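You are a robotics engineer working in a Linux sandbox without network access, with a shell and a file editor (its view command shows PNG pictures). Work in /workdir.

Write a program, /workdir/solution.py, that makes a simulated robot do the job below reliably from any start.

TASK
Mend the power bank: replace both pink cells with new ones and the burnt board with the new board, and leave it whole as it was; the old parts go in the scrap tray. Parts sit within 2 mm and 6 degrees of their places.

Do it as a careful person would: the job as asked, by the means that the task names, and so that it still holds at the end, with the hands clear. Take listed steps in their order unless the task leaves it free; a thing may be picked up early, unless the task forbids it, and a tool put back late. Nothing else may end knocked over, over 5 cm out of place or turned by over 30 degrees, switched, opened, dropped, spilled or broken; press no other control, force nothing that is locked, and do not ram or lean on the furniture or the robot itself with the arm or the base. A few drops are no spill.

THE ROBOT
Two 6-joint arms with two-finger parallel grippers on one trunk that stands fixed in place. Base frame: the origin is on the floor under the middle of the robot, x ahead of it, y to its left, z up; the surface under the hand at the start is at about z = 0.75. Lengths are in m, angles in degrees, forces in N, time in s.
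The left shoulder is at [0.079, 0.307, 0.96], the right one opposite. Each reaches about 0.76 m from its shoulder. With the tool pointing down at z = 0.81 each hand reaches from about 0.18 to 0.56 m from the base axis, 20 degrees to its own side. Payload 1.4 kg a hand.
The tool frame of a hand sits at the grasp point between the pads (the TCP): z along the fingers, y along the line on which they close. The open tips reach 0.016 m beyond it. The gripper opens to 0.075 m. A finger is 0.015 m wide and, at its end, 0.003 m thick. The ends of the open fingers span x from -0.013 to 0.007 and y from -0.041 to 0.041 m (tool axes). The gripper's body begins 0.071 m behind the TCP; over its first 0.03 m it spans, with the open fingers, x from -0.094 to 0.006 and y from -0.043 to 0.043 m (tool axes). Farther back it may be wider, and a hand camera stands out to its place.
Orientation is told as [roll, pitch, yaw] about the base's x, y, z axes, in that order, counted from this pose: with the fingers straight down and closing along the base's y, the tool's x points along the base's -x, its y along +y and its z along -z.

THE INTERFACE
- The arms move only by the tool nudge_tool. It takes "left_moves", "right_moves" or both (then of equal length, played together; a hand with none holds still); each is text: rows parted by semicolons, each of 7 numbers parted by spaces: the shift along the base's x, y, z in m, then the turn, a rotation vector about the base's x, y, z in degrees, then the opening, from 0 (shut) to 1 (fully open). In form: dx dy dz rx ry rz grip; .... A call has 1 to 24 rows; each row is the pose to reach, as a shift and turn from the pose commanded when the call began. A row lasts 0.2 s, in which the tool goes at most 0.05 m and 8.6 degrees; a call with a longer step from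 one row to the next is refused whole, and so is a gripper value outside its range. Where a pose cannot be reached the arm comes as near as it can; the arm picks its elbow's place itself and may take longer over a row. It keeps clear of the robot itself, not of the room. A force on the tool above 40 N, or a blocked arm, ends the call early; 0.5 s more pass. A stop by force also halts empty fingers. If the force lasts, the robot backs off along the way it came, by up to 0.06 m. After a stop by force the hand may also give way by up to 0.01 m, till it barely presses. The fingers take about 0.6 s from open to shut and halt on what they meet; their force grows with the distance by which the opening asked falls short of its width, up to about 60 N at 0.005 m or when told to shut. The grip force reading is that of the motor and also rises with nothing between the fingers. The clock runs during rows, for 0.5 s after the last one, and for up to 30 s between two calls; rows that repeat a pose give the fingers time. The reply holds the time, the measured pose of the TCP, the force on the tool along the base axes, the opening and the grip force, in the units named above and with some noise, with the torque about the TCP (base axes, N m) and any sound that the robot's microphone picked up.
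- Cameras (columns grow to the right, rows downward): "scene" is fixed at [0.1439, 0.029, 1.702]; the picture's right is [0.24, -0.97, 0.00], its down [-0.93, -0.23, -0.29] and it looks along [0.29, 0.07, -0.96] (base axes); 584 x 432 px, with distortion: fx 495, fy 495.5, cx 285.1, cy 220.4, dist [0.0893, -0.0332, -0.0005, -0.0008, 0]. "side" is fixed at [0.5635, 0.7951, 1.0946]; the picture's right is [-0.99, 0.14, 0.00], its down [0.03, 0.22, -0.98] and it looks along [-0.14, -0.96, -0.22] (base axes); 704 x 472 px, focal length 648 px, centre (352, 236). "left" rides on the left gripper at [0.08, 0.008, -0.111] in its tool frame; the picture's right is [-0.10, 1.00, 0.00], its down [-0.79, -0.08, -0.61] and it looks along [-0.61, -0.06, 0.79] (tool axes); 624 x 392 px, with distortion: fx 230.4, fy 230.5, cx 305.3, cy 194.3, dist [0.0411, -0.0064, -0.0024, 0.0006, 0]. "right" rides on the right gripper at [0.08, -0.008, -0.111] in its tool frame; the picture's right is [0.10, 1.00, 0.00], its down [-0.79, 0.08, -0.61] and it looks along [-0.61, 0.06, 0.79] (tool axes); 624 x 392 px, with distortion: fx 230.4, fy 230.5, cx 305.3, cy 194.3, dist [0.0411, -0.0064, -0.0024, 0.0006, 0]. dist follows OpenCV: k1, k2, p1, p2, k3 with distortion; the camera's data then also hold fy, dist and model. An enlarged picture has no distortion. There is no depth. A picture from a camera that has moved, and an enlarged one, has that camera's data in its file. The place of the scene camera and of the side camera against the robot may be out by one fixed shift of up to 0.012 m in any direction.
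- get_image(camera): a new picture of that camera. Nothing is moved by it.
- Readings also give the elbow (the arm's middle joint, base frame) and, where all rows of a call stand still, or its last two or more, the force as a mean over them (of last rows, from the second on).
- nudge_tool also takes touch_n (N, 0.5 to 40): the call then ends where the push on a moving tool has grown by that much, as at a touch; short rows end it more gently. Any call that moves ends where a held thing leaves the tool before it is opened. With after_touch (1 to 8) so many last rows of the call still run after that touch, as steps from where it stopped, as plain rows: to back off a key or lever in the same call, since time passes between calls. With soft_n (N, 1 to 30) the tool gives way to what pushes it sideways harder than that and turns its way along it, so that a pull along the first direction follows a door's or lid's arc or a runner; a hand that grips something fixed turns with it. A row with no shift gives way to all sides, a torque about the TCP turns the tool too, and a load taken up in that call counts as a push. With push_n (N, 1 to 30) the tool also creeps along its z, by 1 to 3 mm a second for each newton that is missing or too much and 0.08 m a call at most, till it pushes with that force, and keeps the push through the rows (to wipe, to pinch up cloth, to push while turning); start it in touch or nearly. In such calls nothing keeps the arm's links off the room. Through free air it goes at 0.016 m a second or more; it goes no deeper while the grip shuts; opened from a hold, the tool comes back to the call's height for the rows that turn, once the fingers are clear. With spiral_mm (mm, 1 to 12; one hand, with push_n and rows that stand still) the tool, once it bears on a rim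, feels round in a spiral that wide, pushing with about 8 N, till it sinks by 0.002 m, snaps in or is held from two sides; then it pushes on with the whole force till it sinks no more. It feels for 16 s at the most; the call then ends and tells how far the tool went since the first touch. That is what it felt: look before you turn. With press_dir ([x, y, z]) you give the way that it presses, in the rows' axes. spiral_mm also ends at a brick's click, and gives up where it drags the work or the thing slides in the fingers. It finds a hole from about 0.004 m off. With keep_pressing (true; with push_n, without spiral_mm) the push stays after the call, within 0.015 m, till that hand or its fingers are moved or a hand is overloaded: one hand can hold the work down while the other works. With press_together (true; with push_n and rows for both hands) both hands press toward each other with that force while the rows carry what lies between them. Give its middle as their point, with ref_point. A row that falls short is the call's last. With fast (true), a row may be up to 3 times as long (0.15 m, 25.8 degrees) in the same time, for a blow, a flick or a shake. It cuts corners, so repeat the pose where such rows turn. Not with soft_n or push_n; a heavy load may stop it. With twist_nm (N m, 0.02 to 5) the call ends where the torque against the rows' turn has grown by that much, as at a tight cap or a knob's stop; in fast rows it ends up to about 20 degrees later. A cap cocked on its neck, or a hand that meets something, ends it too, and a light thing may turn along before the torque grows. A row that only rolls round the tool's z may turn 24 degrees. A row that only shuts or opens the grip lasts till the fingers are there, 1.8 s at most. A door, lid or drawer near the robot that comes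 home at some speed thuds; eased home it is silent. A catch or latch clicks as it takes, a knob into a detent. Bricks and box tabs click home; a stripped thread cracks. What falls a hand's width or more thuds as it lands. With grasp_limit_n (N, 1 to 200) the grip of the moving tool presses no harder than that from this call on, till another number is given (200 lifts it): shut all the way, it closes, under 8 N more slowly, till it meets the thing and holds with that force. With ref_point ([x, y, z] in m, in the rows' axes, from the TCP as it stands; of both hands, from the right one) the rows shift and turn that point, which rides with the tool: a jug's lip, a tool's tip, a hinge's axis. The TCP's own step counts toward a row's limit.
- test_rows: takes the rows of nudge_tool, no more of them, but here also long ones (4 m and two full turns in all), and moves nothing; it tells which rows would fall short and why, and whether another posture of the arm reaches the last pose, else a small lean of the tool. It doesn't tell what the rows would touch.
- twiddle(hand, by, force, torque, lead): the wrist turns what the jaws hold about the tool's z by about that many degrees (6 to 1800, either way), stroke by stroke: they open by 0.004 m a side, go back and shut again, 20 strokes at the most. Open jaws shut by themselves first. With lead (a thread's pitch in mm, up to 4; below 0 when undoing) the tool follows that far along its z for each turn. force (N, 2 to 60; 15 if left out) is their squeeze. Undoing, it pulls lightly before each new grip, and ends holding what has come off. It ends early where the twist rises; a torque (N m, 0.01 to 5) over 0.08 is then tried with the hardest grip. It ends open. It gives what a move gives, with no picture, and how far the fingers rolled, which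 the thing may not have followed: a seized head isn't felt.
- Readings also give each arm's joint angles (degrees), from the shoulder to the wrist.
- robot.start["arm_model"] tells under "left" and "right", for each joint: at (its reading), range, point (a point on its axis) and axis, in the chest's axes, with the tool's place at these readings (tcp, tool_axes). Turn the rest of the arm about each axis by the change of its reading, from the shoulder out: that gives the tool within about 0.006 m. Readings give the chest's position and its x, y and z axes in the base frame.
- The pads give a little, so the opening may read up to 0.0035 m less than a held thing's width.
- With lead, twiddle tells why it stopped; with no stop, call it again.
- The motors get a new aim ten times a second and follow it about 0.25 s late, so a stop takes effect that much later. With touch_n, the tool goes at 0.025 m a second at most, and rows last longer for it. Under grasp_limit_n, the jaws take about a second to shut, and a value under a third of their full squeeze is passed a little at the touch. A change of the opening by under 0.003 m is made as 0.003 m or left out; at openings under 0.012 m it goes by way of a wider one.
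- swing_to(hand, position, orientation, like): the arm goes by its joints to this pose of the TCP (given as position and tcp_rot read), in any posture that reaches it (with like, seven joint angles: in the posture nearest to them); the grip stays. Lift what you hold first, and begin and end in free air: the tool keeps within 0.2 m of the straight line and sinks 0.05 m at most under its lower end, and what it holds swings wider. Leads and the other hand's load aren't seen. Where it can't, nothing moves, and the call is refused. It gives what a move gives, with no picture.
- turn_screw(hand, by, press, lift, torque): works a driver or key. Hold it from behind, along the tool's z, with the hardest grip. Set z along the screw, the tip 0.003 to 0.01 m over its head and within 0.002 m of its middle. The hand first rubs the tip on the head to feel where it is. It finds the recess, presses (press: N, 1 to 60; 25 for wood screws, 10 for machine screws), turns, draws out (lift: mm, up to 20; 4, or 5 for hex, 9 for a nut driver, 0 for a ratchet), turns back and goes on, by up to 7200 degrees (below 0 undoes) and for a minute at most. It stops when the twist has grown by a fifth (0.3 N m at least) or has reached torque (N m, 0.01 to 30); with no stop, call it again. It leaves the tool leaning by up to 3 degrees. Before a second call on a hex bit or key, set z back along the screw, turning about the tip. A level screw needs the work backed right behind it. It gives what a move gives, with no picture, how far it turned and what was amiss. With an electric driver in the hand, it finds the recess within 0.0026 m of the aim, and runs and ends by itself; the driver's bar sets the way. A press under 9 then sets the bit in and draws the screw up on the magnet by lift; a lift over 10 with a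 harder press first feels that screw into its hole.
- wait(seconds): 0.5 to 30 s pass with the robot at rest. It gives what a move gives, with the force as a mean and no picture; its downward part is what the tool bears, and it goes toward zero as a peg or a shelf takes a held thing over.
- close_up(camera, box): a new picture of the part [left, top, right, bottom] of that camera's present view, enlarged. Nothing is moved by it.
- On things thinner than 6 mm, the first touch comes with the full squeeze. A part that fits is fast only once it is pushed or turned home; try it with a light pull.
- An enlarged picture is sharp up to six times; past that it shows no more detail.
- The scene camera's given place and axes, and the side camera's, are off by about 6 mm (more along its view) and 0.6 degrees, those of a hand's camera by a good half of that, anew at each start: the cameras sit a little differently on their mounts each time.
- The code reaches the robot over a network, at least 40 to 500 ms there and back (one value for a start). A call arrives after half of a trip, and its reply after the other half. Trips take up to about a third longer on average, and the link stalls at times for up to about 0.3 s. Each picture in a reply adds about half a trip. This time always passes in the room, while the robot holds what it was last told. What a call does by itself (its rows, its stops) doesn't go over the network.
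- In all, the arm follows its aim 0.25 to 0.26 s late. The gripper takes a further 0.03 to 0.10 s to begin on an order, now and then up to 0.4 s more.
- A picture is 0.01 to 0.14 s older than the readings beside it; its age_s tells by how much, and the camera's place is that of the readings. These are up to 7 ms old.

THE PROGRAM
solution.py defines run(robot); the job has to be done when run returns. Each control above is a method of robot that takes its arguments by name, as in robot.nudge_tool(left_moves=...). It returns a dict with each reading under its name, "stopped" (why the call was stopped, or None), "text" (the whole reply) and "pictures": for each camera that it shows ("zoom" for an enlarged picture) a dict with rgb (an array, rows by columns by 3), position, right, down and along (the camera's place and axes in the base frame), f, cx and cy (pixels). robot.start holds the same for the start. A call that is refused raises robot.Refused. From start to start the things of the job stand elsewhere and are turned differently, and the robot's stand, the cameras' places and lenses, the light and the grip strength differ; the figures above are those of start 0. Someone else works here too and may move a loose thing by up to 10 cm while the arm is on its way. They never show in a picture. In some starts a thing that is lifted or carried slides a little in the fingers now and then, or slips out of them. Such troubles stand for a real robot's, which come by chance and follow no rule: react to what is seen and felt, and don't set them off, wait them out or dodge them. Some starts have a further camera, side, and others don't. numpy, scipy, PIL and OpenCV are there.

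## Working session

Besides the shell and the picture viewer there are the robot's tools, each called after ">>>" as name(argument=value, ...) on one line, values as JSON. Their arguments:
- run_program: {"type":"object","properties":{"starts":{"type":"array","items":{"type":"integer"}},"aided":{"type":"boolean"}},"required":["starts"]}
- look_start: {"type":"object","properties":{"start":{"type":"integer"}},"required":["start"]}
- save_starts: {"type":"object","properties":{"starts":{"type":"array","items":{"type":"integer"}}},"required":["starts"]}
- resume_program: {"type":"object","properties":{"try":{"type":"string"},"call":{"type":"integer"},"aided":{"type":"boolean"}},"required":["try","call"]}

Start 0 reads:
clock: 0.0
left_position: [0.293, 0.4085, 0.9662]
left_tcp_rot: [0.6, 0.4, 0.1]
left_ft_force: [0.3, 0.4, 0.3]
left_moment: [-0.02, 0.02, 0.01]
left_gripper_width: 0.0751
left_grip_force: 0.1
left_joint angles: [-21.0, 5.7, 0.0, 101.8, 72.6, 90.7, -20.9]
left_elbow: [0.1029, 0.317, 1.2231]
right_position: [0.3155, -0.2368, 0.9691]
right_tcp_rot: [0.3, 0.0, -0.1]
right_ft_force: [-0.3, 0.2, 0.5]
right_moment: [-0.02, 0.0, -0.02]
right_gripper_width: 0.0751
right_grip_force: 0.1
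right_joint angles: [11.7, 7.3, 0.0, 99.3, 73.4, 89.7, 11.7]
right_elbow: [0.1131, -0.2891, 1.2222]
chest position: [-0.0001, -0.0001, 0.9602]
chest axes: [[1.0, 0.0002, 0.0], [-0.0002, 1.0, 0.0], [0.0, 0.0, 1.0]]
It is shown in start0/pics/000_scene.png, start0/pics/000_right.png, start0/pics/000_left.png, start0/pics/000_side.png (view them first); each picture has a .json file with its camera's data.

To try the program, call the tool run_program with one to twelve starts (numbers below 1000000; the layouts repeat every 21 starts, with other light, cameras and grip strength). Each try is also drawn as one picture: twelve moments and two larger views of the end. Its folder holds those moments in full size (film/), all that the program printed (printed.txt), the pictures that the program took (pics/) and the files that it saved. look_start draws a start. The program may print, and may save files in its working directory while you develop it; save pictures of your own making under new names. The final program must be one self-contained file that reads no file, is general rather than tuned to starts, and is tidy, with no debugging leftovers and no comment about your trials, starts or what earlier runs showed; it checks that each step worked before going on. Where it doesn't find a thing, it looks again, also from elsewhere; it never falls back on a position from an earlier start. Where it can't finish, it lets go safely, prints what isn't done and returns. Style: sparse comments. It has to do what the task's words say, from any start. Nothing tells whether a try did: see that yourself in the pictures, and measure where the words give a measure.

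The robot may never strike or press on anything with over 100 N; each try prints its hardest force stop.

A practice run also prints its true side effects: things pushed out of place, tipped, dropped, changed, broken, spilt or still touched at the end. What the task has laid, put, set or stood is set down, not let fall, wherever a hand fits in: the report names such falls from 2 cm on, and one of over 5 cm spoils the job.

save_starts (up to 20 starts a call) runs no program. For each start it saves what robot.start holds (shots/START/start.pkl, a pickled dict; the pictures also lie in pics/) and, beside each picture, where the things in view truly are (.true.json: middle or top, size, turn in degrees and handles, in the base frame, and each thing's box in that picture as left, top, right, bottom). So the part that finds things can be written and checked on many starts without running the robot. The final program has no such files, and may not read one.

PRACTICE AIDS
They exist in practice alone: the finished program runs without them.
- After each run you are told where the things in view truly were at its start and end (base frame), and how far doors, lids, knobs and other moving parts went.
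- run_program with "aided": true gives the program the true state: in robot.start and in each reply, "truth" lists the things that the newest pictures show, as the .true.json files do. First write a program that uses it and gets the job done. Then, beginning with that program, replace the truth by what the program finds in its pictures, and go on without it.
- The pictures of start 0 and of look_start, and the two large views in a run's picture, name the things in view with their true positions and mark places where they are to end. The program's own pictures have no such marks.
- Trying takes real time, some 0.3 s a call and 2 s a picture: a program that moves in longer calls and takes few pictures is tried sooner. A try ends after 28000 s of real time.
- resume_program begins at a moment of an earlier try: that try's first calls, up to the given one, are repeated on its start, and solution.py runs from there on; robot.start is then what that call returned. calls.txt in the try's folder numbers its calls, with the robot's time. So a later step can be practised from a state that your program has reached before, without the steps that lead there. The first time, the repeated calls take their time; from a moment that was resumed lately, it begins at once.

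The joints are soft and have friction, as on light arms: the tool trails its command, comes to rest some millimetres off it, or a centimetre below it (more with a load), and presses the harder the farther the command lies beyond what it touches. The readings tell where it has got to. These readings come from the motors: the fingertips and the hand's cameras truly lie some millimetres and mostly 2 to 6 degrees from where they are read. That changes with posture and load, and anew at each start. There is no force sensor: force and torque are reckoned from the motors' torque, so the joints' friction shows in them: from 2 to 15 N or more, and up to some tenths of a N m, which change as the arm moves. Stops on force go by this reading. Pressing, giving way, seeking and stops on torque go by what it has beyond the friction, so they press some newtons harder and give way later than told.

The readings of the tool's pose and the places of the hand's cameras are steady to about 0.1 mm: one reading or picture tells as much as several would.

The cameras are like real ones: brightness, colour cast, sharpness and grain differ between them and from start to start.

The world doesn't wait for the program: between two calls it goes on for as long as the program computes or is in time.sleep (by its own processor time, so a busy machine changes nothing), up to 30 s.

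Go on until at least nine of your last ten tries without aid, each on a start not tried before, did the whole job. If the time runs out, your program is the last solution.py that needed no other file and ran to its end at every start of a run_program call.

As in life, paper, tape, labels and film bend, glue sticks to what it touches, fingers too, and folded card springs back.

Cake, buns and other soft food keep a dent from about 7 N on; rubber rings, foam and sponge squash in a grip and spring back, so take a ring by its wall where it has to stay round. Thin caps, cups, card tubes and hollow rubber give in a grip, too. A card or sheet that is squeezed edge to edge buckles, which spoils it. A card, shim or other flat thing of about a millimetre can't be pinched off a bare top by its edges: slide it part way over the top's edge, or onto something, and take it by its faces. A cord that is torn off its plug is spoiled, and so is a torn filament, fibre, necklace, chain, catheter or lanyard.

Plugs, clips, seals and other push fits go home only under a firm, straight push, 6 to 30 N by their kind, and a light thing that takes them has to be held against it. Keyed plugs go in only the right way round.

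```bash
cd /workdir; ls -laR . | head -50; for f in start0/pics/*.json; do echo $f; cat $f; echo; done; nproc; free -g; python3 -V
```

```text
.:
total 16
drwxr-xr-x  4 agent agent 4096 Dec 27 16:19 .
drwxr-xr-x 22 root  root  4096 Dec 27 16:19 ..
drwxr-xr-x  2 agent agent 4096 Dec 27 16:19 pics
drwxr-xr-x  3 agent agent 4096 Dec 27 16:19 start0

./pics:
total 8
drwxr-xr-x 2 agent agent 4096 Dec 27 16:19 .
drwxr-xr-x 4 agent agent 4096 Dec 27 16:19 ..

./start0:
total 12
drwxr-xr-x 3 agent agent 4096 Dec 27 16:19 .
drwxr-xr-x 4 agent agent 4096 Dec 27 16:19 ..
drwxr-xr-x 2 agent agent 4096 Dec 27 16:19 pics

./start0/pics:
total 1548
drwxr-xr-x 2 agent agent   4096 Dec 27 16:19 .
drwxr-xr-x 3 agent agent   4096 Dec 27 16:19 ..
-rw-r--r-- 1 agent agent    278 Jan  1  1970 000_left.json
-rw-r--r-- 1 agent agent 333600 Jan  1  1970 000_left.png
-rw-r--r-- 1 agent agent    276 Jan  1  1970 000_right.json
-rw-r--r-- 1 agent agent 334612 Jan  1  1970 000_right.png
-rw-r--r-- 1 agent agent    276 Jan  1  1970 000_scene.json
-rw-r--r-- 1 agent agent 429684 Jan  1  1970 000_scene.png
-rw-r--r-- 1 agent agent    197 Jan  1  1970 000_side.json
-rw-r--r-- 1 agent agent 455550 Jan  1  1970 000_side.png
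start0/pics/000_left.json
{"position": [0.2133, 0.4155, 1.0769], "right": [0.0943, 0.9955, 0.0095], "down": [0.7913, -0.0808, 0.6062], "along": [0.6042, -0.0496, -0.7953], "f": 230.4, "cx": 305.3, "cy": 194.3, "fy": 230.5, "dist": [0.0411, -0.0064, -0.0024, 0.0006, 0], "model": "radial", "age_s": 0.034}
start0/pics/000_right.json
{"position": [0.2343, -0.2469, 1.08], "right": [-0.0974, 0.9952, 0.0054], "down": [0.7867, 0.0737, 0.6129], "along": [0.6096, 0.0639, -0.7901], "f": 230.4, "cx": 305.3, "cy": 194.3, "fy": 230.5, "dist": [0.0411, -0.0064, -0.0024, 0.0006, 0], "model": "radial", "age_s": 0.038}
start0/pics/000_scene.json
{"position": [0.1439, 0.029, 1.702], "right": [0.2397, -0.9708, 0.0], "down": [-0.9278, -0.2291, -0.2943], "along": [0.2857, 0.0706, -0.9557], "f": 495.0, "cx": 285.1, "cy": 220.4, "fy": 495.5, "dist": [0.0893, -0.0332, -0.0005, -0.0008, 0], "model": "radial", "age_s": 0.113}
start0/pics/000_side.json
{"position": [0.5635, 0.7951, 1.0946], "right": [-0.9896, 0.1436, 0.0], "down": [0.0318, 0.2192, -0.9752], "along": [-0.1401, -0.965, -0.2215], "f": 648.4, "cx": 352.0, "cy": 236.0, "age_s": 0.071}
2
               total        used        free      shared  buff/cache   available
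Mem:               3           0           3           0           0           3
Swap:              0           0           0
Python 3.13.15
```

View /workdir/start0/pics/000_scene.png

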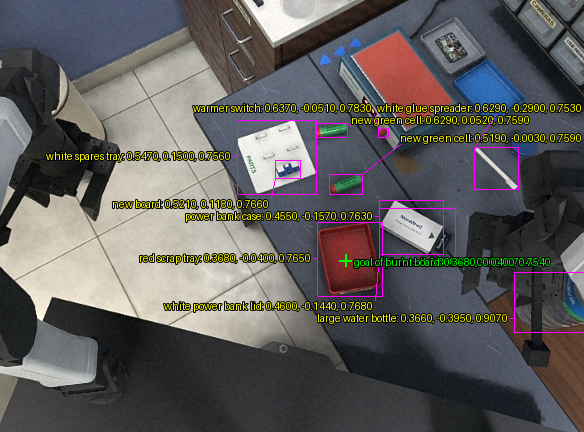

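View /workdir/start0/pics/000_right.png

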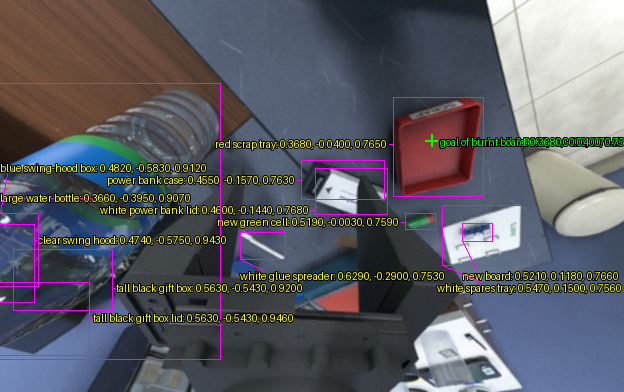

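View /workdir/start0/pics/000_left.png

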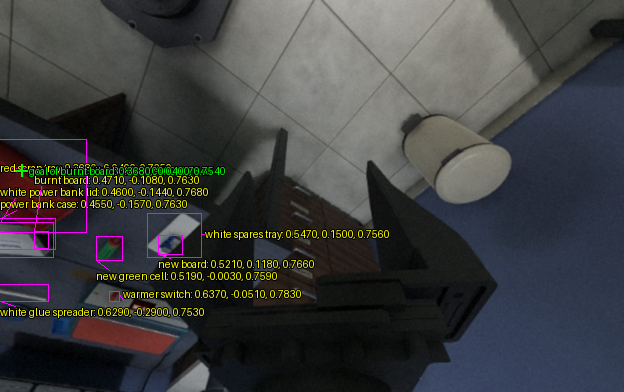

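View /workdir/start0/pics/000_side.png

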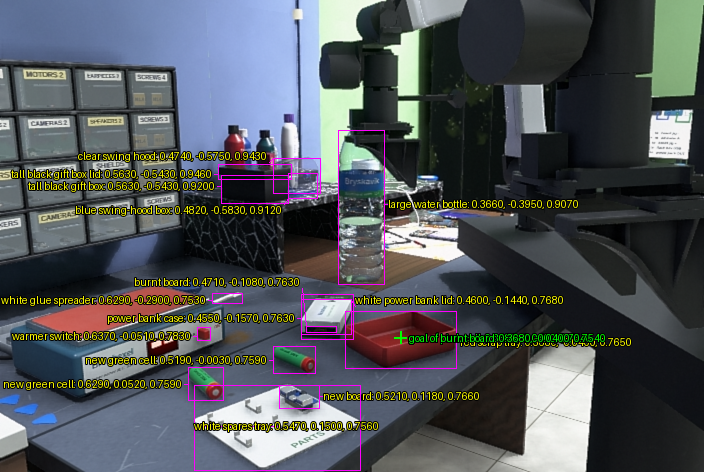

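>>> save_starts(starts=[0,1,2,3,4,5,6,7,8,9,10,11,12,13,14,15,16,17,18,19])

```text
shots/0: start.pkl, pics/000_scene.true.json, pics/000_right.true.json, pics/000_left.true.json, pics/000_side.true.json
shots/1: start.pkl, pics/000_scene.true.json, pics/000_right.true.json, pics/000_left.true.json, pics/000_side.true.json
shots/2: start.pkl, pics/000_scene.true.json, pics/000_right.true.json, pics/000_left.true.json, pics/000_side.true.json
shots/3: start.pkl, pics/000_scene.true.json, pics/000_right.true.json, pics/000_left.true.json, pics/000_side.true.json
shots/4: start.pkl, pics/000_scene.true.json, pics/000_right.true.json, pics/000_left.true.json, pics/000_side.true.json
shots/5: start.pkl, pics/000_scene.true.json, pics/000_right.true.json, pics/000_left.true.json, pics/000_side.true.json
shots/6: start.pkl, pics/000_scene.true.json, pics/000_right.true.json, pics/000_left.true.json, pics/000_side.true.json
shots/7: start.pkl, pics/000_scene.true.json, pics/000_right.true.json, pics/000_left.true.json, pics/000_side.true.json
shots/8: start.pkl, pics/000_scene.true.json, pics/000_right.true.json, pics/000_left.true.json, pics/000_side.true.json
shots/9: start.pkl, pics/000_scene.true.json, pics/000_right.true.json, pics/000_left.true.json, pics/000_side.true.json
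shots/10: start.pkl, pics/000_scene.true.json, pics/000_right.true.json, pics/000_left.true.json, pics/000_side.true.json
shots/11: start.pkl, pics/000_scene.true.json, pics/000_right.true.json, pics/000_left.true.json, pics/000_side.true.json
shots/12: start.pkl, pics/000_scene.true.json, pics/000_right.true.json, pics/000_left.true.json, pics/000_side.true.json
shots/13: start.pkl, pics/000_scene.true.json, pics/000_right.true.json, pics/000_left.true.json, pics/000_side.true.json
shots/14: start.pkl, pics/000_scene.true.json, pics/000_right.true.json, pics/000_left.true.json, pics/000_side.true.json
shots/15: start.pkl, pics/000_scene.true.json, pics/000_right.true.json, pics/000_left.true.json, pics/000_side.true.json
shots/16: start.pkl, pics/000_scene.true.json, pics/000_right.true.json, pics/000_left.true.json, pics/000_side.true.json
shots/17: start.pkl, pics/000_scene.true.json, pics/000_right.true.json, pics/000_left.true.json, pics/000_side.true.json
shots/18: start.pkl, pics/000_scene.true.json, pics/000_right.true.json, pics/000_left.true.json, pics/000_side.true.json
shots/19: start.pkl, pics/000_scene.true.json, pics/000_right.true.json, pics/000_left.true.json, pics/000_side.true.json
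```

```bash
cd /workdir; ls; ls shots | head -30; ls -la shots/0 shots/0/* ; cat shots/0/pics/*scene.true.json; pip list 2>/dev/null
```

```text
pics
shots
start0
0
1
10
11
12
13
14
15
16
17
18
19
2
3
4
5
6
7
8
9
-rw-r--r-- 1 agent agent 3226721 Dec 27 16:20 shots/0/start.pkl

shots/0:
total 3164
drwxr-xr-x  3 agent agent    4096 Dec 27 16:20 .
drwxr-xr-x 22 agent agent    4096 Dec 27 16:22 ..
drwxr-xr-x  2 agent agent    4096 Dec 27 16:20 pics
-rw-r--r--  1 agent agent 3226721 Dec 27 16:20 start.pkl

shots/0/pics:
total 1540
drwxr-xr-x 2 agent agent   4096 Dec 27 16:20 .
drwxr-xr-x 3 agent agent   4096 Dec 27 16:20 ..
-rw-r--r-- 1 agent agent    278 Jan  1  1970 000_left.json
-rw-r--r-- 1 agent agent 337564 Jan  1  1970 000_left.png
-rw-r--r-- 1 agent agent   2714 Jan  1  1970 000_left.true.json
-rw-r--r-- 1 agent agent    276 Jan  1  1970 000_right.json
-rw-r--r-- 1 agent agent 320675 Jan  1  1970 000_right.png
-rw-r--r-- 1 agent agent   2802 Jan  1  1970 000_right.true.json
-rw-r--r-- 1 agent agent    276 Jan  1  1970 000_scene.json
-rw-r--r-- 1 agent agent 429208 Jan  1  1970 000_scene.png
-rw-r--r-- 1 agent agent   2750 Jan  1  1970 000_scene.true.json
-rw-r--r-- 1 agent agent    197 Jan  1  1970 000_side.json
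-rw-r--r-- 1 agent agent 441570 Jan  1  1970 000_side.png
-rw-r--r-- 1 agent agent   2895 Jan  1  1970 000_side.true.json
{"time_s": 0.0, "things": [{"name": "power bank case", "centre": [0.455, -0.157, 0.763], "size": [0.132, 0.058, 0.027], "yaw": -107.0, "tilt": 0, "foot_top_z": [0.75, 0.777], "box": [379, 208, 455, 261]}, {"name": "new board", "centre": [0.521, 0.118, 0.766], "size": [0.022, 0.046, 0.008], "yaw": -146.0, "tilt": 0, "foot_top_z": [0.762, 0.77], "box": [275, 160, 300, 178]}, {"name": "new green cell", "centre": [0.629, 0.052, 0.759], "size": [0.065, 0.018, 0.018], "yaw": 116.0, "tilt": 0, "foot_top_z": [0.75, 0.768], "box": [315, 123, 347, 137]}, {"name": "new green cell", "centre": [0.519, -0.003, 0.759], "size": [0.065, 0.018, 0.018], "yaw": 127.0, "tilt": 0, "foot_top_z": [0.75, 0.768], "box": [329, 174, 362, 194]}, {"name": "white power bank lid", "centre": [0.46, -0.144, 0.768], "size": [0.104, 0.058, 0.018], "yaw": -107.0, "tilt": 0, "foot_top_z": [0.759, 0.777], "box": [379, 200, 443, 254]}, {"name": "burnt board", "centre": [0.471, -0.108, 0.763], "size": [0.022, 0.046, 0.008], "yaw": -107.0, "tilt": 0, "foot_top_z": [0.759, 0.767]}, {"name": "scrap tray", "top": [0.368, -0.04, 0.754], "size": [0.092, 0.116], "yaw": -66.0}, {"name": "large water bottle", "centre": [0.366, -0.395, 0.907], "size": [0.086, 0.083, 0.315], "yaw": -95.0, "tilt": 0, "foot_top_z": [0.75, 1.065], "box": [514, 272, 586, 332]}, {"name": "red scrap tray", "centre": [0.368, -0.04, 0.765], "size": [0.1, 0.125, 0.03], "yaw": -66.0, "tilt": 0, "foot_top_z": [0.75, 0.78], "box": [317, 222, 382, 296]}, {"name": "clear swing hood", "centre": [0.474, -0.575, 0.943], "handles": [[0.452, -0.553, 0.908]], "moves": "turns", "axis": [0.71, 0.71, 0.0], "pivot": [0.477, -0.578, 0.928], "now":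 -0.0, "shut_open": [0.0, 72.0]}, {"name": "white glue spreader", "centre": [0.629, -0.29, 0.753], "size": [0.111, 0.011, 0.006], "yaw": -127.0, "tilt": 0, "foot_top_z": [0.75, 0.756], "box": [474, 147, 518, 189]}, {"name": "blue swing-hood box", "centre": [0.482, -0.583, 0.912], "size": [0.073, 0.078, 0.044], "yaw": -135.0, "tilt": 0, "foot_top_z": [0.89, 0.934]}, {"name": "tall black gift box lid", "centre": [0.563, -0.543, 0.946], "size": [0.077, 0.133, 0.016], "yaw": -135.0, "tilt": 0, "foot_top_z": [0.938, 0.954]}, {"name": "tall black gift box", "centre": [0.563, -0.543, 0.92], "size": [0.069, 0.125, 0.06], "yaw": -135.0, "tilt": 0, "foot_top_z": [0.89, 0.95]}, {"name": "warmer switch", "centre": [0.637, -0.051, 0.783], "handles": [[0.635, -0.049, 0.783]], "moves": "slides", "axis": [-0.71, -0.71, 0.0], "now": -0.0, "shut_open": [0.0, 0.016], "box": [378, 128, 388, 137]}, {"name": "white spares tray", "centre": [0.547, 0.15, 0.756], "size": [0.13, 0.13, 0.013], "yaw": -146.0, "tilt": 0, "foot_top_z": [0.75, 0.763], "box": [237, 120, 316, 194]}]}
```

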